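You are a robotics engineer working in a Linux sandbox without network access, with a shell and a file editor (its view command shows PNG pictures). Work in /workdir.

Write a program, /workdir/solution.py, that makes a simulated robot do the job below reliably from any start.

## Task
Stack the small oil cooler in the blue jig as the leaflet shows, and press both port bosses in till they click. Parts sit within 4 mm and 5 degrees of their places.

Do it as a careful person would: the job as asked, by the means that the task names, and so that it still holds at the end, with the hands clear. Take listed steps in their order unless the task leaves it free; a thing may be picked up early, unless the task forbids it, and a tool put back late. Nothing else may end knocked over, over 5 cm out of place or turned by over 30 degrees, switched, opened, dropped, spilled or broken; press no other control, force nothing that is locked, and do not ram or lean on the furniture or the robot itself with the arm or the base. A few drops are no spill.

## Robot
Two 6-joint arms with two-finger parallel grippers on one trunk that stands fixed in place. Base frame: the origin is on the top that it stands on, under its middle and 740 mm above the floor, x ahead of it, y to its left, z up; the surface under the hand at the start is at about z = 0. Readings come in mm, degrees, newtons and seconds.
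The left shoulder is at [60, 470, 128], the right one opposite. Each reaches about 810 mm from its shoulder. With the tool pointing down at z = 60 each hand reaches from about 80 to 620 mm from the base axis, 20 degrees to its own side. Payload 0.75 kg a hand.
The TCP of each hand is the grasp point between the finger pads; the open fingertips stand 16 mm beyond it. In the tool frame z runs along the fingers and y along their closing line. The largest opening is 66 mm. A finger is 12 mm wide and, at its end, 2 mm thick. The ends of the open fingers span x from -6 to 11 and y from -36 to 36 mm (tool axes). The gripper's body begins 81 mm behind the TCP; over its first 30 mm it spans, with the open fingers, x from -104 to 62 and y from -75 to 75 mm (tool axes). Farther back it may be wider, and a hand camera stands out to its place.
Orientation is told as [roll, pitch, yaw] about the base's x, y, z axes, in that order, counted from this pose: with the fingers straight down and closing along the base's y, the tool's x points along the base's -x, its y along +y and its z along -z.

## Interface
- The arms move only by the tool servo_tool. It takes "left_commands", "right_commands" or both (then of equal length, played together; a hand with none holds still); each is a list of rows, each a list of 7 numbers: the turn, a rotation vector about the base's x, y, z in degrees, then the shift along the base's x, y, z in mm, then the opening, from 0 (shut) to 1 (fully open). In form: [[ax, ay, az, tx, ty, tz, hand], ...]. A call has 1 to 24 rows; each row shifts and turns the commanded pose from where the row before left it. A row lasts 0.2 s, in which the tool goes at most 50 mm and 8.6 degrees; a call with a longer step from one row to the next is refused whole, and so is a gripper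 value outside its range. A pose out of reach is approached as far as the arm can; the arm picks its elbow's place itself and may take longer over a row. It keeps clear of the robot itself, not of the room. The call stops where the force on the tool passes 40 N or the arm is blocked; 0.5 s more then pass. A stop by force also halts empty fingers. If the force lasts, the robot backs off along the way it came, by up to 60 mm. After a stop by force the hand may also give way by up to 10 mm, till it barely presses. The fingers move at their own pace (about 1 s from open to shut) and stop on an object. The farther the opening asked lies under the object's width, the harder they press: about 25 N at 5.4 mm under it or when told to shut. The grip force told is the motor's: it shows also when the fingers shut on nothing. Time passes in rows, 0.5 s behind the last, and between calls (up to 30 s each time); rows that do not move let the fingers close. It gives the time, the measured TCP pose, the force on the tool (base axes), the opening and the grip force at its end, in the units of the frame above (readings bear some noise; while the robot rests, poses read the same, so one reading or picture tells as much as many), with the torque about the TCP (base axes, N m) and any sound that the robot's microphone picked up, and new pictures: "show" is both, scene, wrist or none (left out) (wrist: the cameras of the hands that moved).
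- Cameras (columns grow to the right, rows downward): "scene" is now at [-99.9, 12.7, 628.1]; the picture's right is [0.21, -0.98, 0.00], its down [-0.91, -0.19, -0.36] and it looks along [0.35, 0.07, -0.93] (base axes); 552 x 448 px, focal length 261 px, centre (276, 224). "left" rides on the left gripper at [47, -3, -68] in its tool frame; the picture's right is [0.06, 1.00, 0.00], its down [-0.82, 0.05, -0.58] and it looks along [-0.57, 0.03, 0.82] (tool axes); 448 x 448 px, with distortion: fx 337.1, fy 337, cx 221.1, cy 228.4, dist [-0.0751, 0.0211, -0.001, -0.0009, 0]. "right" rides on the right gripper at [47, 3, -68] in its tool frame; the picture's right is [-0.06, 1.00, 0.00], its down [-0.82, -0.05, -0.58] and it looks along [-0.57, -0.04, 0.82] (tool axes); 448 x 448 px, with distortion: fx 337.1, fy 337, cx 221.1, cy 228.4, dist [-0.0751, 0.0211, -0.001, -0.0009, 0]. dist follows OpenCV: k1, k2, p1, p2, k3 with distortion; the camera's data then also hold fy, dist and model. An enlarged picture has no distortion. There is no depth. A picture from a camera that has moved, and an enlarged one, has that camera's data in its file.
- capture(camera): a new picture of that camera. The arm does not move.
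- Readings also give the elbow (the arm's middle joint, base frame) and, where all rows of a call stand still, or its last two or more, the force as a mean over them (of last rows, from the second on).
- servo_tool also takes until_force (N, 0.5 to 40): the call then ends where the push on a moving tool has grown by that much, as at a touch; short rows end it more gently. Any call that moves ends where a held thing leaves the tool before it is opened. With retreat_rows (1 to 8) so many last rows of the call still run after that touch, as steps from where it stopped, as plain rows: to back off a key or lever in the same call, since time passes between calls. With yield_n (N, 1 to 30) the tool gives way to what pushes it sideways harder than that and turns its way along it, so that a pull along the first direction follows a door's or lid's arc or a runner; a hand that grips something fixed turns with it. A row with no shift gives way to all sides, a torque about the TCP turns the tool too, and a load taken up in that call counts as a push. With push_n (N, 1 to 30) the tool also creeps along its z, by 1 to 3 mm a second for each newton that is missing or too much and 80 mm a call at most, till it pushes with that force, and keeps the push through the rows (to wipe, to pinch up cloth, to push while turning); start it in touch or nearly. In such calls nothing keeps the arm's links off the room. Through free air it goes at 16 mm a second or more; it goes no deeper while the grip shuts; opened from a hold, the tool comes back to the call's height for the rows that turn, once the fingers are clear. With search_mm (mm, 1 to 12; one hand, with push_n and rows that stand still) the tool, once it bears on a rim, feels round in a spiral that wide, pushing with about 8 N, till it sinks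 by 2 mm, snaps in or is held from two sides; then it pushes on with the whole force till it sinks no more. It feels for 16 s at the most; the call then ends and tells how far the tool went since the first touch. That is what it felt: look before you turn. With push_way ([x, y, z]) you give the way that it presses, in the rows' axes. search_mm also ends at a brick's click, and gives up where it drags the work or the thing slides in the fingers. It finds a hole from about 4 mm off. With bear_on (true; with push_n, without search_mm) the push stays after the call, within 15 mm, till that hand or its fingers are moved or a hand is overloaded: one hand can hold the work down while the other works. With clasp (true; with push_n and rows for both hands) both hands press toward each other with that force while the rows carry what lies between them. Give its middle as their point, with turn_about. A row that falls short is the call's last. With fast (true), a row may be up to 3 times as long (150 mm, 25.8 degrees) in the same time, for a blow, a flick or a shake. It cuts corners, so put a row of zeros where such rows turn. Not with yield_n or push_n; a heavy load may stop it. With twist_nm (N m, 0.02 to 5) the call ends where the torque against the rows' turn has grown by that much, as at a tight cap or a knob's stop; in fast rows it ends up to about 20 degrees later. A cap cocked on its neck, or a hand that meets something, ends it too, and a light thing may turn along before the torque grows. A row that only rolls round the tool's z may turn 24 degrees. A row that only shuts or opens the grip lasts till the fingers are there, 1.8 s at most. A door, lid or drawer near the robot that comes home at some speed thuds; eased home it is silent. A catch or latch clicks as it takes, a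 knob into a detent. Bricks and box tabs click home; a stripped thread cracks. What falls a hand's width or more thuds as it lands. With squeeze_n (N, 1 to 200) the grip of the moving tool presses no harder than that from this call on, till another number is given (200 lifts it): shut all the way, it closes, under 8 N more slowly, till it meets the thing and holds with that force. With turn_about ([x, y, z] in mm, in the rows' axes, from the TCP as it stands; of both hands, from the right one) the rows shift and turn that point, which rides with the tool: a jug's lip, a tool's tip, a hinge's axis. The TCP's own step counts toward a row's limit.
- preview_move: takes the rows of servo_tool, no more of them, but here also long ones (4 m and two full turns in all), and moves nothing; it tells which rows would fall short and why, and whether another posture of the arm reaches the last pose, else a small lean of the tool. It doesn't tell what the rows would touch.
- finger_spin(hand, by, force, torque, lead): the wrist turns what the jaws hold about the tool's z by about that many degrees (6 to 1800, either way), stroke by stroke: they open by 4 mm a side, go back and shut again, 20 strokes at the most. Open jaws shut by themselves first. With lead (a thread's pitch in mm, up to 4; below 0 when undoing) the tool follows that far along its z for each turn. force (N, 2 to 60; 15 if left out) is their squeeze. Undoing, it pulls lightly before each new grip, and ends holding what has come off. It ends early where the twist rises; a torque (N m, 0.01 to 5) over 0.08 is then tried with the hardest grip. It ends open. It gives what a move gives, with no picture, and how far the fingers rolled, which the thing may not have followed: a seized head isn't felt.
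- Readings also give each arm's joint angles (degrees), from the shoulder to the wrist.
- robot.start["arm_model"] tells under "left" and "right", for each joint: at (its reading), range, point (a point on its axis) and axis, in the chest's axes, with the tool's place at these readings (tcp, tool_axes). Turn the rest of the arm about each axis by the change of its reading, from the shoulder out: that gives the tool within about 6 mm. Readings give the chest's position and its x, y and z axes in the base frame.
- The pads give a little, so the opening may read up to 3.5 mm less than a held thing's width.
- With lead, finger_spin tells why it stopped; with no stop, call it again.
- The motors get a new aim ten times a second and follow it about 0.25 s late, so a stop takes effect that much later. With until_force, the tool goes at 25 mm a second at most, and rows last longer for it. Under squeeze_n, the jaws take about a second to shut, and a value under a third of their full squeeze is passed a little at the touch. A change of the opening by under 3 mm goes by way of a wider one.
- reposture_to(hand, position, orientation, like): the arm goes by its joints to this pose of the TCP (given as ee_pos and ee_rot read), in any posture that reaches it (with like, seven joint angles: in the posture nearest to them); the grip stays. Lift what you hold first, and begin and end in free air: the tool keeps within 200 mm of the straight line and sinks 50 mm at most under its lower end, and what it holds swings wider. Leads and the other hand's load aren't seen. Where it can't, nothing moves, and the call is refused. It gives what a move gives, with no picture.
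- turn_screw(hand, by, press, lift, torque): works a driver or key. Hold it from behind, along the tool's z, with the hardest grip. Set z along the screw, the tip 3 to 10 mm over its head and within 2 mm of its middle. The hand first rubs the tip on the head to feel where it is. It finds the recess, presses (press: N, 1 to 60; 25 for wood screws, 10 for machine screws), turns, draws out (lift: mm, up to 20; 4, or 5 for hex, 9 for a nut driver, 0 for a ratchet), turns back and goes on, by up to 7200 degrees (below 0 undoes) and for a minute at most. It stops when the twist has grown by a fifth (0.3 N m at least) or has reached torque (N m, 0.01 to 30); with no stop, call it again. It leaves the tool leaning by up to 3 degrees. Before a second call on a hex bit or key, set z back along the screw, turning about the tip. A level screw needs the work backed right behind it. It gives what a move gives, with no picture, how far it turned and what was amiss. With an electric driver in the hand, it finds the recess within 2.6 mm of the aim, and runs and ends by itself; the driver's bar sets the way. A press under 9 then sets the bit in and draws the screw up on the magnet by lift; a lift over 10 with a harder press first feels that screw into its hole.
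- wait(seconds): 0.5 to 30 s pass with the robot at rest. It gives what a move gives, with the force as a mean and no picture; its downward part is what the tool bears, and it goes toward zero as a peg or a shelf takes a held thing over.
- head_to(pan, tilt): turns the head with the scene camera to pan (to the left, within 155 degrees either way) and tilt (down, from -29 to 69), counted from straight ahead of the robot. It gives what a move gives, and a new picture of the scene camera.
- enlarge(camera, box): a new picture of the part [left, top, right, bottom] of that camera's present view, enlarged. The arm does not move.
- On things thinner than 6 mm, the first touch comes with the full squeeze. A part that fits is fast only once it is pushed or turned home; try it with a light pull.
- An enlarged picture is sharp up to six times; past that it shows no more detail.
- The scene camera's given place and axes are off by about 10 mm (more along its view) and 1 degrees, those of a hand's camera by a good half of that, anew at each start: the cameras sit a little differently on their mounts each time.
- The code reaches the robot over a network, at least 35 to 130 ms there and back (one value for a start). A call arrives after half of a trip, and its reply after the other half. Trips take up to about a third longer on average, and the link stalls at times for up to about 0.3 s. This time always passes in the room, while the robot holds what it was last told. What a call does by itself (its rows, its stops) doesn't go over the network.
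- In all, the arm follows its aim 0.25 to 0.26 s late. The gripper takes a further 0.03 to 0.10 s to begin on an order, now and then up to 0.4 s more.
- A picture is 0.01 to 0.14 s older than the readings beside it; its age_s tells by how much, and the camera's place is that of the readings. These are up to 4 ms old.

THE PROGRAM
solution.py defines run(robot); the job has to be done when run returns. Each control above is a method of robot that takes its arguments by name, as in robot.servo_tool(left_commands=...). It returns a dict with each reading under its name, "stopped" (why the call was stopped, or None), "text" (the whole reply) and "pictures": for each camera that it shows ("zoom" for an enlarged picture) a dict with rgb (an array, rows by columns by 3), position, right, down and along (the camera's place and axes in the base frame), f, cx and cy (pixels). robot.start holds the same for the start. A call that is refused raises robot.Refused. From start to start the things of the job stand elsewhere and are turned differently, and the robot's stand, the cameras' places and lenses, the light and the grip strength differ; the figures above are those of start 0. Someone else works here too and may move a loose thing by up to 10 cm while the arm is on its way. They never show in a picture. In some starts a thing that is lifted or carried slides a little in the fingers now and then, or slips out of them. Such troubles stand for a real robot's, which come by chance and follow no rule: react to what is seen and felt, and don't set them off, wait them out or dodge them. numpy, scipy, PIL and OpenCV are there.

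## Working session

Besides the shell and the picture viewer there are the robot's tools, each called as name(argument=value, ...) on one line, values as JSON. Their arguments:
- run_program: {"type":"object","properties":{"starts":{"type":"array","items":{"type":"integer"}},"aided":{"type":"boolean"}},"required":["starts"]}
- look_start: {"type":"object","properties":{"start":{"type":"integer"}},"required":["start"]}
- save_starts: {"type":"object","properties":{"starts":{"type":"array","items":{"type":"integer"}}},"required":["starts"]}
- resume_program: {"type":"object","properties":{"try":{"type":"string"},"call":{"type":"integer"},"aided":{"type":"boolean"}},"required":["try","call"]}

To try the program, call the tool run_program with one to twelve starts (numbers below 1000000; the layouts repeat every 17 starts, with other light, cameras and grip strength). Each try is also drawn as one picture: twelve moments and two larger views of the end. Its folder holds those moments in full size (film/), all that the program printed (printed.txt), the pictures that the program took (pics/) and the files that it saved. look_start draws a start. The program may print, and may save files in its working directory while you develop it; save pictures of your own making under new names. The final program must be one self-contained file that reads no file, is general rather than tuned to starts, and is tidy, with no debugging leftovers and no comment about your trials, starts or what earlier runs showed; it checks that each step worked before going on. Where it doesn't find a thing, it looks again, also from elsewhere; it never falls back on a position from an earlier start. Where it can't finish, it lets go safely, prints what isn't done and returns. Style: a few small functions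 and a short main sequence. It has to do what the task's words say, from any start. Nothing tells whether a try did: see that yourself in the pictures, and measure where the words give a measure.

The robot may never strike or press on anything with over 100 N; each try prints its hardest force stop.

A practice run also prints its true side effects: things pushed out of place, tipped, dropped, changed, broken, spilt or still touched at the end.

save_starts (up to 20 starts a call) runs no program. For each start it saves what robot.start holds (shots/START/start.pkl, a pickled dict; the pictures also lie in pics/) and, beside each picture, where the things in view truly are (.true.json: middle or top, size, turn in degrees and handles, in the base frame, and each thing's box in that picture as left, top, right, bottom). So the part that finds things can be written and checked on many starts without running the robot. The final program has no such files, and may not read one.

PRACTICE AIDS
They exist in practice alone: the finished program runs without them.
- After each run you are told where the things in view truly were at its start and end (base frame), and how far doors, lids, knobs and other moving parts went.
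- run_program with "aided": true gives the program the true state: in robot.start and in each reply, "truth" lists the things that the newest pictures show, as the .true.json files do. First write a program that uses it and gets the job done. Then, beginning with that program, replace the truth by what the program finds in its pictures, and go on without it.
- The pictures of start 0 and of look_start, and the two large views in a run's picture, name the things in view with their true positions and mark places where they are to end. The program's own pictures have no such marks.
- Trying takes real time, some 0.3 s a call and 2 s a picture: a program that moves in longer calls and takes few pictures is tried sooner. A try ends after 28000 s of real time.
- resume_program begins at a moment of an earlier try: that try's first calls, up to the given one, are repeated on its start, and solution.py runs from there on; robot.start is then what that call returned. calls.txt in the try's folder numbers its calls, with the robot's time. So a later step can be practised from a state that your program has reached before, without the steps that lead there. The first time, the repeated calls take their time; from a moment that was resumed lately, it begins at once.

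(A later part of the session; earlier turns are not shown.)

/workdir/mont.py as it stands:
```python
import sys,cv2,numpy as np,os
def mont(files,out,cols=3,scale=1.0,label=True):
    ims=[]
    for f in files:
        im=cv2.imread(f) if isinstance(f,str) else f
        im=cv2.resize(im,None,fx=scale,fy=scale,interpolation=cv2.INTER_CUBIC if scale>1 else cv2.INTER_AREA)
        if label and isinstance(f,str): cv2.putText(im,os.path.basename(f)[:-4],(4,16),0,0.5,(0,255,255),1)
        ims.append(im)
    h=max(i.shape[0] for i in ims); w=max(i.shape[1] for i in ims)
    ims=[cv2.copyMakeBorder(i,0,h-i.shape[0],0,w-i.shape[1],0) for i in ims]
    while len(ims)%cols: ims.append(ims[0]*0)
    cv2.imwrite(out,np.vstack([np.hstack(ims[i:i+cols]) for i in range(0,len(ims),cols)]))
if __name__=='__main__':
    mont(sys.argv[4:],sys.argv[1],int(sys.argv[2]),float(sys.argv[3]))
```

run_program(starts=[190,191,192,193,194,195,196,197,198,199,200,201])

```text
start 190: the program ran to its end; ended at 1085 s after 796 calls; force stops 0; side effects: none; picture: runs/059_start190/film.png
truly, at the start (base frame, mm): lower tank middle [56.0, 172.0, 15.0], turned -119.0 degrees; flat tube middle [260.0, 310.0, 64.0], turned -81.0 degrees; flat tube middle [265.0, 280.0, 64.0], turned -81.0 degrees; flat tube middle [270.0, 250.0, 64.0], turned -81.0 degrees; flat tube middle [275.0, 221.0, 64.0], turned -81.0 degrees; flat tube middle [279.0, 191.0, 64.0], turned -81.0 degrees; flat tube middle [284.0, 161.0, 64.0], turned -81.0 degrees; side plate middle [256.0, 337.0, 64.0], turned -81.0 degrees; side plate middle [289.0, 130.0, 64.0], turned -81.0 degrees; fin strip middle [248.0, -191.0, 46.0], turned -88.0 degrees; fin strip middle [249.0, -221.0, 46.0],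 turned -88.0 degrees; fin strip middle [250.0, -251.0, 46.0], turned -88.0 degrees; fin strip middle [251.0, -281.0, 46.0], turned -88.0 degrees; fin strip middle [253.0, -311.0, 46.0], turned -88.0 degrees; fin strip middle [254.0, -341.0, 46.0], turned -88.0 degrees; fin strip middle [255.0, -371.0, 46.0], turned -88.0 degrees
truly, at the end (base frame, mm): lower tank middle [170.0, 0.0, 25.0], turned -90.0 degrees; flat tube middle [170.0, 47.0, 76.0], turned -90.0 degrees; flat tube middle [170.0, 28.0, 76.0], turned -90.0 degrees; flat tube middle [170.0, 9.0, 76.0], turned -90.0 degrees; flat tube middle [170.0, -10.0, 76.0], turned -90.0 degrees; flat tube middle [170.0, -29.0, 76.0], turned -90.0 degrees; flat tube middle [170.0, -48.0, 76.0], turned -90.0 degrees; side plate middle [170.0, 64.0, 76.0], turned -90.0 degrees; side plate middle [170.0, -65.0, 76.0], turned -90.0 degrees; fin strip middle [170.0, 57.0, 80.0], turned 90.0 degrees; fin strip middle [170.0, 38.0, 80.0], turned -90.0 degrees; fin strip middle [170.0, 18.0, 80.0], turned -90.0 degrees; fin strip middle [170.0, -1.0, 80.0], turned -90.0 degrees; fin strip middle [170.0, -20.0, 80.0], turned -90.0 degrees; fin strip middle [169.0, -39.0, 80.0], turned -90.0 degrees; fin strip middle [170.0, -58.0, 80.0], turned -90.0 degrees
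The cooler is stacked, and both bosses have clicked in.

start 191: the program ran to its end; ended at 1281 s after 837 calls; force stops 0; side effects: none; picture: runs/059_start191/film.png
truly, at the start (base frame, mm): lower tank middle [47.0, 275.0, 15.0], turned -92.0 degrees; flat tube middle [214.0, 340.0, 64.0], turned -93.0 degrees; flat tube middle [212.0, 310.0, 64.0], turned -93.0 degrees; flat tube middle [211.0, 280.0, 64.0], turned -93.0 degrees; flat tube middle [209.0, 250.0, 64.0], turned -93.0 degrees; flat tube middle [208.0, 220.0, 64.0], turned -93.0 degrees; flat tube middle [206.0, 190.0, 64.0], turned -93.0 degrees; side plate middle [215.0, 368.0, 64.0], turned -93.0 degrees; side plate middle [205.0, 158.0, 64.0], turned -93.0 degrees; fin strip middle [179.0, -243.0, 46.0], turned -78.0 degrees; fin strip middle [185.0, -272.0, 46.0], turned -78.0 degrees; fin strip middle [191.0, -301.0, 46.0], turned -78.0 degrees; fin strip middle [198.0, -331.0, 46.0], turned -78.0 degrees; fin strip middle [204.0, -360.0, 46.0], turned -78.0 degrees; fin strip middle [210.0, -389.0, 46.0], turned -78.0 degrees; fin strip middle [217.0, -419.0, 46.0], turned -78.0 degrees
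truly, at the end (base frame, mm): lower tank middle [120.0, -50.0, 25.0], turned -90.0 degrees; flat tube middle [120.0, -78.0, 76.0], turned -90.0 degrees; flat tube middle [121.0, -59.0, 76.0], turned -90.0 degrees; flat tube middle [120.0, -2.0, 76.0], turned -90.0 degrees; flat tube middle [120.0, -21.0, 76.0], turned -90.0 degrees; flat tube middle [120.0, -40.0, 76.0], turned -90.0 degrees; flat tube middle [121.0, -98.0, 76.0], turned -90.0 degrees; side plate middle [120.0, 15.0, 76.0], turned -90.0 degrees; side plate middle [121.0, -114.0, 76.0], turned -90.0 degrees; fin strip middle [121.0, 7.0, 80.0], turned -90.0 degrees; fin strip middle [120.0, -11.0, 80.0], turned -90.0 degrees; fin strip middle [119.0, -31.0, 80.0], turned -90.0 degrees; fin strip middle [120.0, -50.0, 80.0], turned -90.0 degrees; fin strip middle [118.0, -69.0, 80.0], turned 90.0 degrees; fin strip middle [120.0, -107.0, 80.0], turned -90.0 degrees; fin strip middle [120.0, -88.0, 80.0], turned 90.0 degrees
Trying again: the left arm did not get there: stopped in row 10 (left hand): the held thing left the tool; the commanded pose is now the measured one.
Trying again: the left arm did not get there: stopped in row 10 (left hand): the held thing left the tool; the commanded pose is now the measured one.
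The cooler is stacked, and both bosses have clicked in.

start 192: the program ran to its end; ended at 1081 s after 751 calls; force stops 0; side effects: none; picture: runs/059_start192/film.png
truly, at the start (base frame, mm): lower tank middle [19.0, 176.0, 15.0], turned -94.0 degrees; flat tube middle [245.0, 346.0, 64.0], turned -90.0 degrees; flat tube middle [245.0, 316.0, 64.0], turned -90.0 degrees; flat tube middle [245.0, 286.0, 64.0], turned -90.0 degrees; flat tube middle [245.0, 256.0, 64.0], turned -90.0 degrees; flat tube middle [245.0, 226.0, 64.0], turned -90.0 degrees; flat tube middle [245.0, 196.0, 64.0], turned -90.0 degrees; side plate middle [246.0, 374.0, 64.0], turned -90.0 degrees; side plate middle [245.0, 164.0, 64.0], turned -90.0 degrees; fin strip middle [244.0, -212.0, 46.0], turned -70.0 degrees; fin strip middle [254.0, -240.0, 46.0], turned -70.0 degrees; fin strip middle [264.0, -268.0, 46.0], turned -70.0 degrees; fin strip middle [275.0, -296.0, 46.0], turned -70.0 degrees; fin strip middle [285.0, -324.0, 46.0], turned -70.0 degrees; fin strip middle [296.0, -352.0, 46.0], turned -70.0 degrees; fin strip middle [306.0, -380.0, 46.0], turned -70.0 degrees
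truly, at the end (base frame, mm): lower tank middle [170.0, 0.0, 25.0], turned -90.0 degrees; flat tube middle [171.0, 47.0, 76.0], turned -90.0 degrees; flat tube middle [171.0, 28.0, 76.0], turned -90.0 degrees; flat tube middle [171.0, 9.0, 76.0], turned -90.0 degrees; flat tube middle [170.0, -10.0, 76.0], turned -90.0 degrees; flat tube middle [170.0, -29.0, 76.0], turned -90.0 degrees; flat tube middle [170.0, -48.0, 76.0], turned -90.0 degrees; side plate middle [170.0, 64.0, 76.0], turned -90.0 degrees; fin strip middle [170.0, 38.0, 80.0], turned -90.0 degrees; fin strip middle [170.0, 19.0, 80.0], turned -90.0 degrees; fin strip middle [170.0, 0.0, 80.0], turned -90.0 degrees; fin strip middle [170.0, -19.0, 80.0], turned -90.0 degrees; fin strip middle [170.0, -39.0, 80.0], turned -90.0 degrees; fin strip middle [170.0, -57.0, 80.0], turned -90.0 degrees; fin strip middle [171.0, 57.0, 80.0], turned -90.0 degrees; header plate middle [171.0, 0.0, 127.0], turned -90.0 degrees
Trying again: the left hand does not see the lower tank where it was.
The cooler is stacked, and both bosses have clicked in.

start 193: the program ran to its end; ended at 1098 s after 787 calls; force stops 0; side effects: none; picture: runs/059_start193/film.png
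truly, at the start (base frame, mm): lower tank middle [85.0, 286.0, 15.0], turned -84.0 degrees; flat tube middle [249.0, 332.0, 64.0], turned -103.0 degrees; flat tube middle [243.0, 303.0, 64.0], turned -103.0 degrees; flat tube middle [236.0, 274.0, 64.0], turned -103.0 degrees; flat tube middle [229.0, 244.0, 64.0], turned -103.0 degrees; flat tube middle [223.0, 215.0, 64.0], turned -103.0 degrees; flat tube middle [216.0, 186.0, 64.0], turned -103.0 degrees; side plate middle [255.0, 359.0, 64.0], turned -103.0 degrees; side plate middle [209.0, 155.0, 64.0], turned -103.0 degrees; fin strip middle [227.0, -201.0, 46.0], turned -98.0 degrees; fin strip middle [223.0, -230.0, 46.0], turned -98.0 degrees; fin strip middle [219.0, -260.0, 46.0], turned -98.0 degrees; fin strip middle [215.0, -290.0, 46.0], turned -98.0 degrees; fin strip middle [211.0, -320.0, 46.0], turned -98.0 degrees; fin strip middle [207.0, -349.0, 46.0], turned -98.0 degrees; fin strip middle [203.0, -379.0, 46.0], turned -98.0 degrees
truly, at the end (base frame, mm): lower tank middle [120.0, -51.0, 25.0], turned -90.0 degrees; flat tube middle [120.0, -79.0, 76.0], turned -90.0 degrees; flat tube middle [120.0, -60.0, 76.0], turned -90.0 degrees; flat tube middle [120.0, -3.0, 76.0], turned -90.0 degrees; flat tube middle [120.0, -22.0, 76.0], turned -90.0 degrees; flat tube middle [120.0, -41.0, 76.0], turned -90.0 degrees; flat tube middle [120.0, -98.0, 76.0], turned -90.0 degrees; side plate middle [120.0, 14.0, 76.0], turned -90.0 degrees; side plate middle [120.0, -115.0, 76.0], turned -90.0 degrees; fin strip middle [121.0, 6.0, 80.0], turned -90.0 degrees; fin strip middle [122.0, -12.0, 80.0], turned -90.0 degrees; fin strip middle [122.0, -31.0, 80.0], turned -90.0 degrees; fin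 strip middle [121.0, -50.0, 80.0], turned -90.0 degrees; fin strip middle [121.0, -70.0, 80.0], turned -90.0 degrees; fin strip middle [120.0, -89.0, 80.0], turned -90.0 degrees; fin strip middle [120.0, -108.0, 80.0], turned -90.0 degrees
Trying again: the right hand does not see the upper tank where it was.
The cooler is stacked, and both bosses have clicked in.

start 194: the program ran to its end; ended at 1147 s after 805 calls; force stops 0; side effects: none; picture: runs/059_start194/film.png
truly, at the start (base frame, mm): lower tank middle [16.0, 249.0, 15.0], turned -105.0 degrees; flat tube middle [241.0, 416.0, 64.0], turned -85.0 degrees; flat tube middle [244.0, 386.0, 64.0], turned -85.0 degrees; flat tube middle [247.0, 356.0, 64.0], turned -85.0 degrees; flat tube middle [250.0, 326.0, 64.0], turned -85.0 degrees; flat tube middle [252.0, 296.0, 64.0], turned -85.0 degrees; flat tube middle [255.0, 266.0, 64.0], turned -85.0 degrees; side plate middle [239.0, 442.0, 64.0], turned -85.0 degrees; side plate middle [258.0, 235.0, 64.0], turned -85.0 degrees; fin strip middle [299.0, -74.0, 46.0], turned -98.0 degrees; fin strip middle [294.0, -103.0, 46.0], turned -98.0 degrees; fin strip middle [290.0, -133.0, 46.0], turned -98.0 degrees; fin strip middle [286.0, -163.0, 46.0], turned -98.0 degrees; fin strip middle [282.0, -192.0, 46.0], turned -98.0 degrees; fin strip middle [277.0, -222.0, 46.0], turned -98.0 degrees; fin strip middle [273.0, -252.0, 46.0], turned -98.0 degrees
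truly, at the end (base frame, mm): lower tank middle [170.0, 49.0, 25.0], turned -90.0 degrees; flat tube middle [170.0, 97.0, 76.0], turned -90.0 degrees; flat tube middle [170.0, 78.0, 76.0], turned -90.0 degrees; flat tube middle [170.0, 59.0, 76.0], turned -90.0 degrees; flat tube middle [170.0, 40.0, 76.0], turned -90.0 degrees; flat tube middle [170.0, 21.0, 76.0], turned -90.0 degrees; flat tube middle [170.0, 2.0, 76.0], turned -90.0 degrees; side plate middle [170.0, 114.0, 76.0], turned -90.0 degrees; side plate middle [170.0, -15.0, 76.0], turned -90.0 degrees; fin strip middle [169.0, 107.0, 80.0], turned -91.0 degrees; fin strip middle [170.0, 69.0, 80.0], turned -90.0 degrees; fin strip middle [169.0, 49.0, 80.0], turned -90.0 degrees; fin strip middle [170.0, 31.0, 80.0], turned -90.0 degrees; fin strip middle [170.0, 11.0, 80.0], turned -90.0 degrees; fin strip middle [170.0, -8.0, 80.0], turned -90.0 degrees; fin strip middle [170.0, 88.0, 80.0], turned 90.0 degrees
Trying again: the right arm did not get there: stopped in row 10 (right hand): the held thing left the tool; the commanded pose is now the measured one.
The cooler is stacked, and both bosses have clicked in.

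start 195: the program ran to its end; ended at 1154 s after 782 calls; force stops 0; side effects: none; picture: runs/059_start195/film.png
truly, at the start (base frame, mm): lower tank middle [82.0, 213.0, 15.0], turned -21.0 degrees; flat tube middle [304.0, 291.0, 64.0], turned -92.0 degrees; flat tube middle [303.0, 261.0, 64.0], turned -92.0 degrees; flat tube middle [302.0, 231.0, 64.0], turned -92.0 degrees; flat tube middle [301.0, 201.0, 64.0], turned -92.0 degrees; flat tube middle [299.0, 171.0, 64.0], turned -92.0 degrees; flat tube middle [298.0, 141.0, 64.0], turned -92.0 degrees; side plate middle [305.0, 319.0, 64.0], turned -92.0 degrees; side plate middle [297.0, 109.0, 64.0], turned -92.0 degrees; fin strip middle [317.0, -162.0, 46.0], turned -93.0 degrees; fin strip middle [315.0, -192.0, 46.0], turned -93.0 degrees; fin strip middle [314.0, -222.0, 46.0], turned -93.0 degrees; fin strip middle [313.0, -252.0, 46.0], turned -93.0 degrees; fin strip middle [311.0, -282.0, 46.0], turned -93.0 degrees; fin strip middle [310.0, -312.0, 46.0], turned -93.0 degrees; fin strip middle [308.0, -342.0, 46.0], turned -93.0 degrees
truly, at the end (base frame, mm): lower tank middle [170.0, -1.0, 25.0], turned -90.0 degrees; flat tube middle [170.0, 47.0, 76.0], turned -90.0 degrees; flat tube middle [170.0, 28.0, 76.0], turned -90.0 degrees; flat tube middle [170.0, 9.0, 76.0], turned -90.0 degrees; flat tube middle [171.0, -10.0, 76.0], turned -90.0 degrees; flat tube middle [170.0, -29.0, 76.0], turned -90.0 degrees; flat tube middle [170.0, -48.0, 76.0], turned -90.0 degrees; side plate middle [170.0, 64.0, 76.0], turned -90.0 degrees; side plate middle [170.0, -65.0, 76.0], turned -90.0 degrees; fin strip middle [171.0, 57.0, 80.0], turned 90.0 degrees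; fin strip middle [170.0, 38.0, 80.0], turned -90.0 degrees; fin strip middle [172.0, 18.0, 80.0], turned -90.0 degrees; fin strip middle [171.0, -1.0, 80.0], turned -90.0 degrees; fin strip middle [170.0, -20.0, 80.0], turned -90.0 degrees; fin strip middle [171.0, -38.0, 80.0], turned -90.0 degrees; fin strip middle [170.0, -57.0, 80.0], turned -90.0 degrees
Trying again: the right hand gets no view of the boss 1.
The cooler is stacked, and both bosses have clicked in.

start 196: the program ran to its end; ended at 1094 s after 763 calls; force stops 0; side effects: none; picture: runs/059_start196/film.png
truly, at the start (base frame, mm): lower tank middle [146.0, 303.0, 15.0], turned -122.0 degrees; flat tube middle [276.0, 361.0, 64.0], turned -77.0 degrees; flat tube middle [283.0, 332.0, 64.0], turned -77.0 degrees; flat tube middle [290.0, 302.0, 64.0], turned -77.0 degrees; flat tube middle [297.0, 273.0, 64.0], turned -77.0 degrees; flat tube middle [303.0, 244.0, 64.0], turned -77.0 degrees; flat tube middle [310.0, 215.0, 64.0], turned -77.0 degrees; side plate middle [270.0, 388.0, 64.0], turned -77.0 degrees; side plate middle [317.0, 183.0, 64.0], turned -77.0 degrees; fin strip middle [303.0, -207.0, 46.0], turned -108.0 degrees; fin strip middle [294.0, -236.0, 46.0], turned -108.0 degrees; fin strip middle [284.0, -265.0, 46.0], turned -108.0 degrees; fin strip middle [275.0, -293.0, 46.0], turned -108.0 degrees; fin strip middle [266.0, -322.0, 46.0], turned -108.0 degrees; fin strip middle [257.0, -350.0, 46.0], turned -108.0 degrees; fin strip middle [247.0, -379.0, 46.0], turned -108.0 degrees
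truly, at the end (base frame, mm): lower tank middle [170.0, -1.0, 25.0], turned -90.0 degrees; flat tube middle [170.0, 47.0, 76.0], turned -90.0 degrees; flat tube middle [170.0, 28.0, 76.0], turned -90.0 degrees; flat tube middle [170.0, 9.0, 76.0], turned -90.0 degrees; flat tube middle [170.0, -10.0, 76.0], turned -90.0 degrees; flat tube middle [170.0, -29.0, 76.0], turned -90.0 degrees; flat tube middle [170.0, -48.0, 76.0], turned -90.0 degrees; side plate middle [170.0, 64.0, 76.0], turned -90.0 degrees; side plate middle [170.0, -65.0, 76.0], turned -90.0 degrees; fin strip middle [171.0, 56.0, 80.0], turned 90.0 degrees; fin strip middle [170.0, 37.0, 80.0], turned -90.0 degrees; fin strip middle [171.0, 18.0, 80.0], turned -90.0 degrees; fin strip middle [170.0, 0.0, 80.0], turned -90.0 degrees; fin strip middle [170.0, -19.0, 80.0], turned -89.0 degrees; fin strip middle [171.0, -39.0, 80.0], turned -90.0 degrees; fin strip middle [170.0, -58.0, 80.0], turned -90.0 degrees
The cooler is stacked, and both bosses have clicked in.

start 197: the program ran to its end; ended at 1116 s after 781 calls; force stops 0; side effects: none; picture: runs/059_start197/film.png
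truly, at the start (base frame, mm): lower tank middle [21.0, 197.0, 15.0], turned -155.0 degrees; flat tube middle [216.0, 393.0, 64.0], turned -100.0 degrees; flat tube middle [211.0, 364.0, 64.0], turned -100.0 degrees; flat tube middle [206.0, 334.0, 64.0], turned -100.0 degrees; flat tube middle [200.0, 305.0, 64.0], turned -100.0 degrees; flat tube middle [195.0, 275.0, 64.0], turned -100.0 degrees; flat tube middle [190.0, 246.0, 64.0], turned -100.0 degrees; side plate middle [221.0, 421.0, 64.0], turned -100.0 degrees; side plate middle [184.0, 214.0, 64.0], turned -100.0 degrees; fin strip middle [192.0, -178.0, 46.0], turned -96.0 degrees; fin strip middle [189.0, -208.0, 46.0], turned -96.0 degrees; fin strip middle [185.0, -238.0, 46.0], turned -96.0 degrees; fin strip middle [182.0, -268.0, 46.0], turned -96.0 degrees; fin strip middle [179.0, -297.0, 46.0], turned -96.0 degrees; fin strip middle [176.0, -327.0, 46.0], turned -96.0 degrees; fin strip middle [172.0, -357.0, 46.0], turned -96.0 degrees
truly, at the end (base frame, mm): lower tank middle [120.0, -1.0, 25.0], turned -90.0 degrees; flat tube middle [120.0, 47.0, 76.0], turned -90.0 degrees; flat tube middle [120.0, 28.0, 76.0], turned 90.0 degrees; flat tube middle [120.0, 9.0, 76.0], turned -90.0 degrees; flat tube middle [120.0, -10.0, 76.0], turned -90.0 degrees; flat tube middle [120.0, -29.0, 76.0], turned -90.0 degrees; flat tube middle [120.0, -48.0, 76.0], turned -90.0 degrees; side plate middle [120.0, 65.0, 76.0], turned -90.0 degrees; fin strip middle [122.0, 57.0, 80.0], turned -90.0 degrees; fin strip middle [121.0, 38.0, 80.0], turned -90.0 degrees; fin strip middle [122.0, 19.0, 80.0], turned -90.0 degrees; fin strip middle [121.0, 0.0, 80.0], turned -90.0 degrees; fin strip middle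 [119.0, -19.0, 80.0], turned -90.0 degrees; fin strip middle [119.0, -38.0, 80.0], turned 90.0 degrees; fin strip middle [121.0, -57.0, 80.0], turned 90.0 degrees; header plate middle [120.0, 0.0, 127.0], turned 91.0 degrees
The cooler is stacked, and both bosses have clicked in.

start 198: the program ran to its end; ended at 1381 s after 964 calls; force stops 0; side effects: stack header is still touched; picture: runs/059_start198/film.png
truly, at the start (base frame, mm): lower tank middle [58.0, 283.0, 15.0], turned -164.0 degrees; flat tube middle [209.0, 366.0, 64.0], turned -89.0 degrees; flat tube middle [209.0, 336.0, 64.0], turned -89.0 degrees; flat tube middle [209.0, 306.0, 64.0], turned -89.0 degrees; flat tube middle [210.0, 276.0, 64.0], turned -89.0 degrees; flat tube middle [210.0, 246.0, 64.0], turned -89.0 degrees; flat tube middle [210.0, 216.0, 64.0], turned -89.0 degrees; side plate middle [208.0, 394.0, 64.0], turned -89.0 degrees; side plate middle [211.0, 184.0, 64.0], turned -89.0 degrees; fin strip middle [232.0, -198.0, 46.0], turned -101.0 degrees; fin strip middle [226.0, -228.0, 46.0], turned -101.0 degrees; fin strip middle [220.0, -257.0, 46.0], turned -101.0 degrees; fin strip middle [214.0, -286.0, 46.0], turned -101.0 degrees; fin strip middle [208.0, -316.0, 46.0], turned -101.0 degrees; fin strip middle [202.0, -345.0, 46.0], turned -101.0 degrees; fin strip middle [197.0, -375.0, 46.0], turned -101.0 degrees
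truly, at the end (base frame, mm): lower tank middle [120.0, -1.0, 25.0], turned -90.0 degrees; flat tube middle [120.0, 47.0, 76.0], turned -90.0 degrees; flat tube middle [120.0, 28.0, 76.0], turned -90.0 degrees; flat tube middle [120.0, 9.0, 76.0], turned -90.0 degrees; flat tube middle [120.0, -10.0, 76.0], turned -90.0 degrees; flat tube middle [120.0, -29.0, 76.0], turned -90.0 degrees; flat tube middle [120.0, -48.0, 76.0], turned -90.0 degrees; side plate middle [120.0, 65.0, 76.0], turned 90.0 degrees; side plate middle [120.0, -67.0, 76.0], turned -90.0 degrees; fin strip middle [119.0, 57.0, 80.0], turned -90.0 degrees; fin strip middle [121.0, 37.0, 80.0], turned -90.0 degrees; fin strip middle [119.0, 18.0, 80.0], turned -90.0 degrees; fin strip middle [119.0, -1.0, 80.0], turned -90.0 degrees; fin strip middle [119.0, -20.0, 80.0], turned -90.0 degrees; fin strip middle [119.0, -38.0, 80.0], turned -90.0 degrees; fin strip middle [119.0, -58.0, 80.0], turned 90.0 degrees
Trying again: the right arm did not get there: stopped in row 19 (right hand): the held thing left the tool; the commanded pose is now the measured one.
Trying again: the header plate is nowhere to be seen.
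Trying again: the header plate is nowhere to be seen.
Trying again: the header plate is nowhere to be seen.
Trying again: the header plate is nowhere to be seen.
Not finished: the header plate is nowhere to be seen. Not in place: header plate, upper tank, boss 1, boss 2.

start 199: the program ran to its end; ended at 1026 s after 729 calls; force stops 0; side effects: none; picture: runs/059_start199/film.png
truly, at the start (base frame, mm): lower tank middle [272.0, -16.0, 15.0], turned 89.0 degrees; flat tube middle [243.0, 397.0, 64.0], turned -99.0 degrees; flat tube middle [239.0, 367.0, 64.0], turned -99.0 degrees; flat tube middle [234.0, 338.0, 64.0], turned -99.0 degrees; flat tube middle [230.0, 308.0, 64.0], turned -99.0 degrees; flat tube middle [225.0, 279.0, 64.0], turned -99.0 degrees; flat tube middle [220.0, 249.0, 64.0], turned -99.0 degrees; side plate middle [248.0, 425.0, 64.0], turned -99.0 degrees; side plate middle [216.0, 217.0, 64.0], turned -99.0 degrees; fin strip middle [270.0, -162.0, 46.0], turned -105.0 degrees; fin strip middle [262.0, -191.0, 46.0], turned -105.0 degrees; fin strip middle [254.0, -220.0, 46.0], turned -105.0 degrees; fin strip middle [247.0, -249.0, 46.0], turned -105.0 degrees; fin strip middle [239.0, -278.0, 46.0], turned -105.0 degrees; fin strip middle [231.0, -307.0, 46.0], turned -105.0 degrees; fin strip middle [223.0, -336.0, 46.0], turned -105.0 degrees
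truly, at the end (base frame, mm): lower tank middle [170.0, 1.0, 25.0], turned 90.0 degrees; flat tube middle [170.0, 48.0, 76.0], turned -90.0 degrees; flat tube middle [170.0, 29.0, 76.0], turned -90.0 degrees; flat tube middle [170.0, 10.0, 76.0], turned -90.0 degrees; flat tube middle [170.0, -9.0, 76.0], turned -90.0 degrees; flat tube middle [170.0, -28.0, 76.0], turned -90.0 degrees; flat tube middle [170.0, -47.0, 76.0], turned -90.0 degrees; side plate middle [170.0, 65.0, 76.0], turned -90.0 degrees; side plate middle [170.0, -64.0, 76.0], turned -90.0 degrees; fin strip middle [171.0, 58.0, 80.0], turned -90.0 degrees; fin strip middle [171.0, 39.0, 80.0], turned -90.0 degrees; fin strip middle [170.0, 20.0, 80.0], turned -90.0 degrees; fin strip middle [170.0, 1.0, 80.0], turned -90.0 degrees; fin strip middle [171.0, -18.0, 80.0], turned -90.0 degrees; fin strip middle [169.0, -37.0, 80.0], turned -90.0 degrees; fin strip middle [169.0, -56.0, 80.0], turned -90.0 degrees
The cooler is stacked, and both bosses have clicked in.

start 200: the program ran to its end; ended at 1108 s after 808 calls; force stops 0; side effects: none; picture: runs/059_start200/film.png
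truly, at the start (base frame, mm): lower tank middle [47.0, 171.0, 15.0], turned -78.0 degrees; flat tube middle [174.0, 221.0, 64.0], turned -60.0 degrees; flat tube middle [189.0, 195.0, 64.0], turned -60.0 degrees; flat tube middle [204.0, 169.0, 64.0], turned -60.0 degrees; flat tube middle [219.0, 143.0, 64.0], turned -60.0 degrees; flat tube middle [234.0, 117.0, 64.0], turned -60.0 degrees; flat tube middle [249.0, 91.0, 64.0], turned -60.0 degrees; side plate middle [160.0, 245.0, 64.0], turned -60.0 degrees; side plate middle [265.0, 63.0, 64.0], turned -60.0 degrees; fin strip middle [225.0, -254.0, 46.0], turned -85.0 degrees; fin strip middle [227.0, -284.0, 46.0], turned -85.0 degrees; fin strip middle [230.0, -313.0, 46.0], turned -85.0 degrees; fin strip middle [232.0, -343.0, 46.0], turned -85.0 degrees; fin strip middle [235.0, -373.0, 46.0], turned -85.0 degrees; fin strip middle [237.0, -403.0, 46.0], turned -85.0 degrees; fin strip middle [240.0, -433.0, 46.0], turned -85.0 degrees
truly, at the end (base frame, mm): lower tank middle [120.0, -49.0, 25.0], turned -90.0 degrees; flat tube middle [120.0, -78.0, 76.0], turned -90.0 degrees; flat tube middle [120.0, -59.0, 76.0], turned -90.0 degrees; flat tube middle [119.0, -2.0, 76.0], turned -90.0 degrees; flat tube middle [119.0, -21.0, 76.0], turned -90.0 degrees; flat tube middle [120.0, -40.0, 76.0], turned -90.0 degrees; flat tube middle [120.0, -97.0, 76.0], turned -90.0 degrees; side plate middle [119.0, 15.0, 76.0], turned -90.0 degrees; fin strip middle [118.0, 8.0, 80.0], turned -90.0 degrees; fin strip middle [119.0, -11.0, 80.0], turned -90.0 degrees; fin strip middle [118.0, -30.0, 80.0], turned -90.0 degrees; fin strip middle [119.0, -49.0, 80.0], turned -90.0 degrees; fin strip middle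 [118.0, -68.0, 80.0], turned -90.0 degrees; fin strip middle [119.0, -87.0, 80.0], turned -90.0 degrees; fin strip middle [120.0, -106.0, 80.0], turned -90.0 degrees; header plate middle [119.0, -49.0, 127.0], turned 90.0 degrees
The cooler is stacked, and both bosses have clicked in.

start 201: the program ran to its end; ended at 1121 s after 736 calls; force stops 0; side effects: none; picture: runs/059_start201/film.png
truly, at the start (base frame, mm): lower tank middle [119.0, 310.0, 15.0], turned 74.0 degrees; flat tube middle [306.0, 195.0, 64.0], turned -91.0 degrees; flat tube middle [305.0, 165.0, 64.0], turned -91.0 degrees; flat tube middle [304.0, 135.0, 64.0], turned -91.0 degrees; flat tube middle [304.0, 105.0, 64.0], turned -91.0 degrees; flat tube middle [303.0, 75.0, 64.0], turned -91.0 degrees; flat tube middle [302.0, 45.0, 64.0], turned -91.0 degrees; side plate middle [307.0, 223.0, 64.0], turned -91.0 degrees; side plate middle [301.0, 13.0, 64.0], turned -91.0 degrees; fin strip middle [245.0, -290.0, 46.0], turned -90.0 degrees; fin strip middle [245.0, -320.0, 46.0], turned -90.0 degrees; fin strip middle [245.0, -350.0, 46.0], turned -90.0 degrees; fin strip middle [245.0, -380.0, 46.0], turned -90.0 degrees; fin strip middle [245.0, -410.0, 46.0], turned -90.0 degrees; fin strip middle [245.0, -440.0, 46.0], turned -90.0 degrees; fin strip middle [245.0, -470.0, 46.0], turned -90.0 degrees
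truly, at the end (base frame, mm): lower tank middle [170.0, -100.0, 25.0], turned -90.0 degrees; flat tube middle [169.0, -110.0, 76.0], turned -90.0 degrees; flat tube middle [170.0, -91.0, 76.0], turned -90.0 degrees; flat tube middle [169.0, -53.0, 76.0], turned -90.0 degrees; flat tube middle [170.0, -72.0, 76.0], turned -90.0 degrees; flat tube middle [169.0, -129.0, 76.0], turned -90.0 degrees; flat tube middle [170.0, -148.0, 76.0], turned -90.0 degrees; side plate middle [169.0, -36.0, 76.0], turned -90.0 degrees; side plate middle [169.0, -165.0, 76.0], turned -90.0 degrees; fin strip middle [169.0, -44.0, 80.0], turned -90.0 degrees; fin strip middle [169.0, -62.0, 80.0], turned -90.0 degrees; fin strip middle [169.0, -81.0, 80.0], turned -90.0 degrees; fin strip middle [169.0, -100.0, 80.0], turned -90.0 degrees; fin strip middle [169.0, -119.0, 80.0], turned -90.0 degrees; fin strip middle [169.0, -138.0, 80.0], turned -90.0 degrees; fin strip middle [170.0, -157.0, 80.0], turned 90.0 degrees
The cooler is stacked, and both bosses have clicked in.
```

```bash
cd /workdir; cat tmp/ends2.py; python3 tmp/ends2.py 059; cp tmp/a.png tmp/e059.png; ls runs/059_start198 runs/059_start198/film; tail -5 runs/059_start198/printed.txt; grep -n "left the tool" runs/059_start198/calls.txt
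```

```text
import sys,glob,json,cv2,numpy as np,os
sys.path.insert(0,'/workdir')
from mont import mont
ims=[]
for d in sorted(glob.glob(f'/workdir/runs/{sys.argv[1]}_start*'),key=lambda d:int(d.split('start')[-1])):
    a=cv2.imread(sorted(glob.glob(d+'/film/*.png'))[-1])
    h,w=a.shape[:2]
    a=cv2.resize(a[int(h*.33):int(h*.62),int(w*.33):int(w*.67)],(376,260),interpolation=cv2.INTER_CUBIC)
    cv2.putText(a,d.split('start')[-1],(4,20),0,0.7,(0,255,255),2)
    ims.append(a)
mont(ims,'/workdir/tmp/a.png',4,1)
runs/059_start198:
calls.txt
film
film.png
pics
printed.txt
solution.py

runs/059_start198/film:
00_0s.png
01_60s.png
02_106s.png
03_168s.png
04_262s.png
05_371s.png
06_571s.png
07_746s.png
08_883s.png
09_1040s.png
10_1187s.png
11_1381s.png
Trying again: the header plate is nowhere to be seen.
Trying again: the header plate is nowhere to be seen.
Trying again: the header plate is nowhere to be seen.
Trying again: the header plate is nowhere to be seen.
Not finished: the header plate is nowhere to be seen. Not in place: header plate, upper tank, boss 1, boss 2.
```

View /workdir/tmp/e059.png

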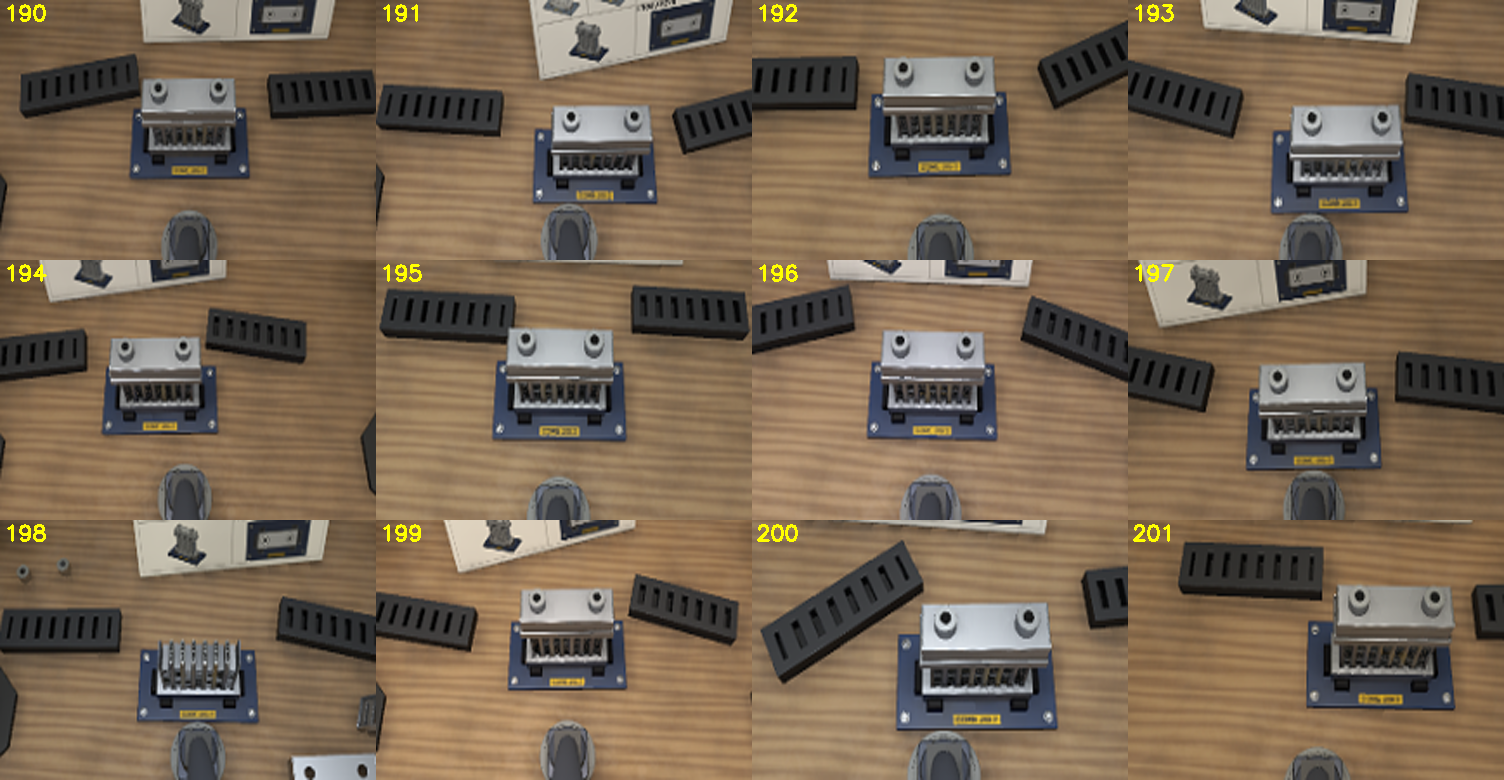

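View /workdir/runs/059_start198/film.png

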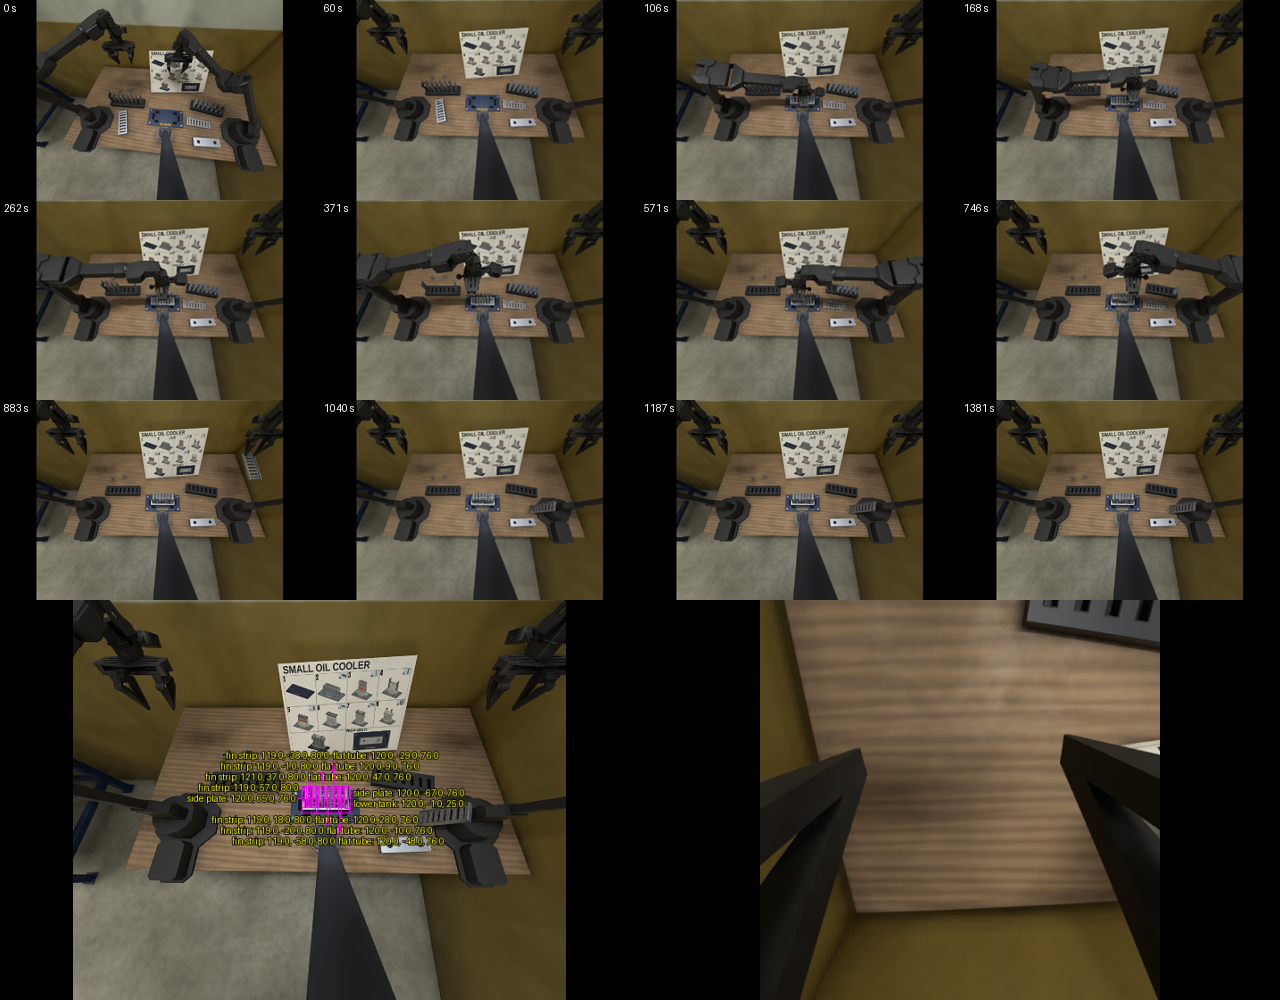

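```bash
cd /workdir; awk '{t=$0} /./' runs/059_start198/calls.txt | head -3; grep -n "" runs/059_start198/calls.txt | sed -n 590,680p | cut -c1-170; ls runs/059_start198/pics | wc -l
```

```text
1 0.3 s preview_move
2 3.9 s servo_tool
3 4.0 s capture
590:590 846.4 s servo_tool
591:591 846.5 s capture
592:592 846.9 s preview_move
593:593 849.7 s servo_tool
594:594 851.6 s servo_tool
595:595 851.7 s capture
596:596 854.0 s servo_tool
597:597 855.4 s servo_tool
598:598 857.3 s servo_tool
599:599 858.7 s servo_tool
600:600 860.3 s servo_tool
601:601 862.9 s servo_tool
602:602 862.9 s enlarge
603:603 863.2 s preview_move
604:604 867.5 s servo_tool
605:605 873.1 s servo_tool
606:606 875.0 s servo_tool
607:607 875.4 s preview_move
608:608 880.8 s servo_tool
609:609 882.0 s servo_tool
610:610 883.0 s head_to
611:611 883.1 s enlarge
612:612 883.2 s enlarge
613:613 887.8 s enlarge
614:614 888.2 s enlarge
615:615 888.3 s enlarge
616:616 888.7 s enlarge
617:617 888.8 s enlarge
618:618 889.2 s enlarge
619:619 889.3 s enlarge
620:620 890.2 s enlarge
621:621 890.9 s preview_move
622:622 891.2 s preview_move
623:623 896.6 s servo_tool
624:624 897.5 s servo_tool
625:625 897.6 s capture
626:626 899.7 s preview_move
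627:627 900.0 s preview_move
628:628 904.1 s servo_tool
629:629 904.1 s capture
630:630 906.1 s preview_move
631:631 906.3 s preview_move
632:632 908.8 s servo_tool
633:633 908.9 s capture
634:634 911.0 s preview_move
635:635 911.2 s preview_move
636:636 915.4 s servo_tool
637:637 915.4 s capture
638:638 917.5 s preview_move
639:639 917.7 s preview_move
640:640 920.6 s servo_tool
641:641 920.7 s capture
642:642 922.7 s preview_move
643:643 922.9 s preview_move
644:644 926.9 s servo_tool
645:645 926.9 s capture
646:646 928.9 s preview_move
647:647 929.2 s preview_move
648:648 932.5 s servo_tool
649:649 932.6 s capture
650:650 935.0 s preview_move
651:651 939.4 s servo_tool
652:652 939.4 s preview_move
653:653 939.8 s preview_move
654:654 945.1 s servo_tool
655:655 946.7 s servo_tool
656:656 946.7 s capture
657:657 948.9 s preview_move
658:658 949.0 s preview_move
659:659 952.0 s servo_tool
660:660 952.0 s capture
661:661 954.1 s preview_move
662:662 954.3 s preview_move
663:663 957.1 s servo_tool
664:664 957.1 s capture
665:665 959.2 s preview_move
666:666 959.5 s preview_move
667:667 964.5 s servo_tool
668:668 964.6 s capture
669:669 966.6 s preview_move
670:670 966.9 s preview_move
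671:671 971.2 s servo_tool
672:672 971.3 s capture
673:673 973.2 s preview_move
674:674 973.4 s preview_move
675:675 976.4 s servo_tool
676:676 976.4 s capture
677:677 979.0 s servo_tool
678:678 981.0 s servo_tool
679:679 981.2 s preview_move
680:680 984.3 s servo_tool
560
```

```bash
cd /workdir; sed -n 1360,1548p solution.py
```

```text
# ---------------------------------------------------------------- placing

# How far a part may shift and turn in the fingers; only a strip is long enough to be held still once it has sunk.
STEADY, ROCKED, GRIPPED = (1, 0.5, 1, 0.5, 1, 0.5), (1.5, 0.5, 1.5, 0.5, 3, 0.5), (2, 1, 2, 1, 2.5, 1)
SLIPS = TURNED, SLID, SUNK = (2, 1, 2.3, 1, 5, 9), (4, 1, 5, 1, 3, 3), (3, 1, 5, 1, 3, 3)
NUDGES = np.array(2 * [(0, 0), (0, 0), (-0.7, -0.8), (0.7, 0.8), (-0.7, 0.8), (0.7, -0.8)])     # the aim's offset at each try
SKID = np.array([0.8, 0])       # how far the soft arm gives, away from its camera, as a boss touches down


def see_held(bench, hand, view, *spreads):
    """Measures how the part sits in the fingers, by wider searches where the first fits badly; gives the covariance."""
    thing, pads = hand.thing, pose(*apply(inv(hand.hold), PAD))
    guess, eye, solids = hand.load @ pads, apply(inv(hand.load), view.camera[:3, 3]), hand.solids() + bench.solids()
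    best, lead, doubt = 0.35, 0.06, covariance(spreads[0])
    for spread, shape in itertools.product(spreads, thing.shape.twins):
        if best < 0.75 and (spread != SUNK or isinstance(shape, Strip)):
            edges, own = moved(inv(pads), shape.outline(eye)), [s @ pads for s in shape.solids]
            m, share, left = fit(edges, guess @ pose(z=-16 * (spread == SUNK)), view, solids, own, spread)
            share -= 0.1 * shape.belied(m @ inv(pads), view, solids)
            if share > best + lead:
                best, doubt, thing.shape = share, left, shape
                lead = 0 if spread in SLIPS and isinstance(shape, Strip) else 0.06
                hand.hold = inv(hand.tool) @ shape.sharpen(m @ inv(pads), view)
    lever = np.eye(6)
    lever[:3, 3:] = np.cross(np.eye(3), pads[:3, 3]) * DEG
    return lever @ doubt @ lever.T


def close_view(hand):
    """The hand's picture, enlarged to the held part and what is next to it."""
    shape = hand.thing.shape
    return hand.view(apply(hand.load, shape.corners + (24, 10, 0) * np.sign(shape.corners)))


def measure(bench, hand, spread, slips=()):
    """Finds where the held part is over its place, by the hand's camera and, where it can tell, by the head's."""
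    view, small = hand.view(), hand.thing.shape in (FIN, TURNED_FIN, BOSS)
    least = ROCKED if slips and hand.thing.shape is BOSS else STEADY
    doubt = see_held(bench, hand, close_view(hand) if small else view, least, *slips)
    shape, load = hand.thing.shape, hand.load
    seen, share, rest = bench.fit_group(bench.cover if shape is BOSS else hand.place, view,
                                        hand.solids() + [s @ inv(load) for s in shape.solids], load, spread)
    if share > 0.35:
        hand.correct(seen, load)
    if small or hand.place is not bench.jig:
        return
    doubt += (rest if share > 0.35 else covariance(spread)) + covariance((0.4, 0.4, 0.4, 0.2, 0.2, 0.2))
    load, view = hand.load, bench.zoom_on(shape, hand.load, 25 if shape is COVER else 15)
    seen, share, _ = fit(shape.outline(apply(inv(load), view.camera[:3, 3])), load, view,
                         hand.solids(True) + bench.solids(), shape.solids, doubt)
    if share > 0.45 and abs(offset(load, seen)[3:]).max() > 3:      # so large a turn can only be one in the fingers
        hand.hold = inv(hand.tool) @ seen
    elif share > 0.45:
        hand.correct(load, seen)
    if shape is COVER:
        blocking = hand.solids(True) + [s @ inv(hand.load) for s in shape.solids] + bench.solids(bench.header)
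        seen, share, _ = fit(HEADER_AND_CORNERS, bench.header.pose, view, blocking, HEADER.solids, (2, 1, 0.1, 0.1, 0.1, 0.4))
        if share > 0.5:
            bench.header.lay(seen, bench.jig)


def align(bench, hand, goal):
    """Brings the held part to the pose that goal gives, measuring anew till it is seen there."""
    allowed = np.array((1, 1, 2, 0.9, 0.9, 1.2))
    for _ in range(4):
        hand.settle(goal() @ inv(hand.hold), hand.hold[:3, 3], 0.75 * allowed)
        measure(bench, hand, (1.2, 1.2, 1, 0.4, 0.4, 0.4))
        if abs(offset(hand.load, goal()) / allowed).max() < 1:
            break


def lower(hand, seat, height, speed=25):
    """Lowers the held part to a height over its seat; gives the height that it has got to."""
    hand.approach(raised(seat, height) @ inv(hand.hold), speed, free=False)
    return (hand.load - seat)[2, 3]


def has_landed(hand, seat, height):
    """Whether the hand bears on something, short of a height over the seat."""
    return (hand.load - seat)[2, 3] > height + 2.5 and hand.reply[hand.side + "_wrist_force"][2] > 7


def make_flush(hand, seat, height, allowed):
    """Brings a fin flush with its neighbours at a height; tells whether the hand hangs free there."""
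    for _ in range(5):
        if has_landed(hand, seat, height):
            return False
        hand.settle(raised(seat, height) @ inv(hand.hold), hand.hold[:3, 3] + (0, 0, -40), allowed, 1)
    return not has_landed(hand, seat, height)


def ease_home(hand, seat):
    """Takes a fin the last of the way down, or till a finger lands on its neighbour; let go, it slides home.

    The fingers may hug the neighbours by now, so the fin is not drawn out again, whatever stops the hand.
    """
    with contextlib.suppress(Trouble):
        if make_flush(hand, seat, 20, (0.7, 1.2, 4, 1, 1, 2)):
            lower(hand, seat, -2, 40)
            if abs(apply(inv(seat), hand.load[:3, 3])[1]) > 1.3 and not has_landed(hand, seat, 3):
                lower(hand, seat, 4)
                make_flush(hand, seat, 4, (0.9, 4, 4, 2, 2, 3))


def enter(hand, seat, entry, nudge):
    """Feeds the part into its seat by stages; tells whether it got home."""
    height = lower(hand, seat @ pose(*nudge), entry - 14)
    if not isinstance(hand.thing.shape, Fin):
        return height < max(entry - 6, 1.4) and lower(hand, seat @ pose(*nudge), -2, 40) < 8
    if height > entry - 8.5 or has_landed(hand, seat, entry - 14) or lower(hand, seat, 20, 50) > 35:
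        return False
    ease_home(hand, seat)
    return True


def has_clicked(hand):
    """Whether a boss was heard to snap in, and not to pop out again."""
    return hand.sounds.rfind("snap") > hand.sounds.rfind("pop")


def press_in(hand, seat):
    """Feels lightly for a boss's port, and presses it home once it has entered; tells whether it stays there."""
    entered = SPIGOT - 0.7
    if any(lower(hand, seat @ pose(-back), 2.5) < entered for back in (0, 1.2, 2.4)):
        seat = seat @ pose(apply(inv(seat), hand.load[:3, 3])[0].clip(-1.2, 0))
        for height in (0, -5, -9, -13):
            if has_clicked(hand) or lower(hand, seat, height) > entered:
                break
    if has_clicked(hand):
        hand.grip(opening_for(BOSS))
    if hand.opening and not has_clicked(hand):
        hand.grip(0)
    return has_clicked(hand)


def let_go(hand, m, rack, clear):
    """Leaves the held part at a pose, and draws the fingers up to a height."""
    hand.grip(opening_for(hand.thing.shape))
    hand.thing.lay(m, rack)
    hand.thing = None
    if not rack:
        hand.move(hand.tool @ pose(z=-20), 40, free=False)
    hand.move(raised(hand.tool, clear - apply(hand.tool, TIP)[2]), 80)


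def place(bench, hand, step, turn, height):
    """Carries the held part to a height over its seat, sets it in, and lets go."""
    thing, base = hand.thing, step.support.rack or step.support

    def seat(above=0.0, nudge=(0, 0)):
        return step.support.pose @ step.seat @ pose(rz=turn) @ pose(*nudge, above)

    hand.work_at(base)
    hand.sounds = ""
    over = seat(height - seat()[2, 3])
    travel(bench, hand, over @ inv(hand.hold))
    see_held(bench, hand, close_view(hand), STEADY, *SLIPS)
    hand.settle(over @ inv(hand.hold), hand.hold[:3, 3], (2.5, 2.5, 4, 2, 2, 2))
    # A boss would hide its port, so it first hovers beside it.
    aside = 22 * (thing.shape is BOSS) * unit(-hand.tool[:3, 0] * (1, 1, 0))
    for attempt, nudge in enumerate(NUDGES - SKID * (thing.shape is BOSS)):
        hand.move(pose(*aside) @ seat(step.entry + 14) @ inv(hand.hold))
        measure(bench, hand, (4, 4, 3, 1.2, 1.2, 1.5), SLIPS if attempt else ())
        hand.move(seat(step.entry + 4, nudge) @ inv(hand.hold), 60)
        align(bench, hand, lambda: seat(step.entry + 4, nudge))
        if not hand.grips(thing):
            raise Trouble(f"the {thing.name} has left the fingers")
        if press_in(hand, seat(0, nudge)) if thing.shape is BOSS else enter(hand, seat(), step.entry, nudge):
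            return let_go(hand, seat(), base, seat(max(thing.shape.size[2], step.entry) + 20)[2, 3])
    raise Trouble(f"the {thing.name} does not go in")


def set_down(bench, hand, m):
    """Stands the held part on the table, feeling for it."""
    travel(bench, hand, raised(m, 60) @ inv(hand.hold))
    lower(hand, m, 14, 80)
    hand.settle(raised(m, 14) @ inv(hand.hold), hand.hold[:3, 3], (3, 3, 2, 1, 1, 3))
    for height in range(10, -15, -2):
        if lower(hand, m, height) > height + 2.5 or hand.reply[hand.side + "_wrist_force"][2] > 9:
            break
    let_go(hand, pose(*(hand.load - m)[:2, 3]) @ m, None, hand.thing.shape.size[2] + 50)


def rides_on_rim(bench, seat, seen):
    """Whether an end of the upper tank shows to one side of the header's tray, as it does when it is up on the rim."""
    eye, ends = apply(inv(seat), bench.whole.camera[:3, 3]), (-COVER.size[0] / 2, COVER.size[0] / 2)
    return any(abs(on_table(inv(seat) @ seen @ pose(x), COVER.size[2], eye)[1, 3]) > 1.7 for x in ends)
```

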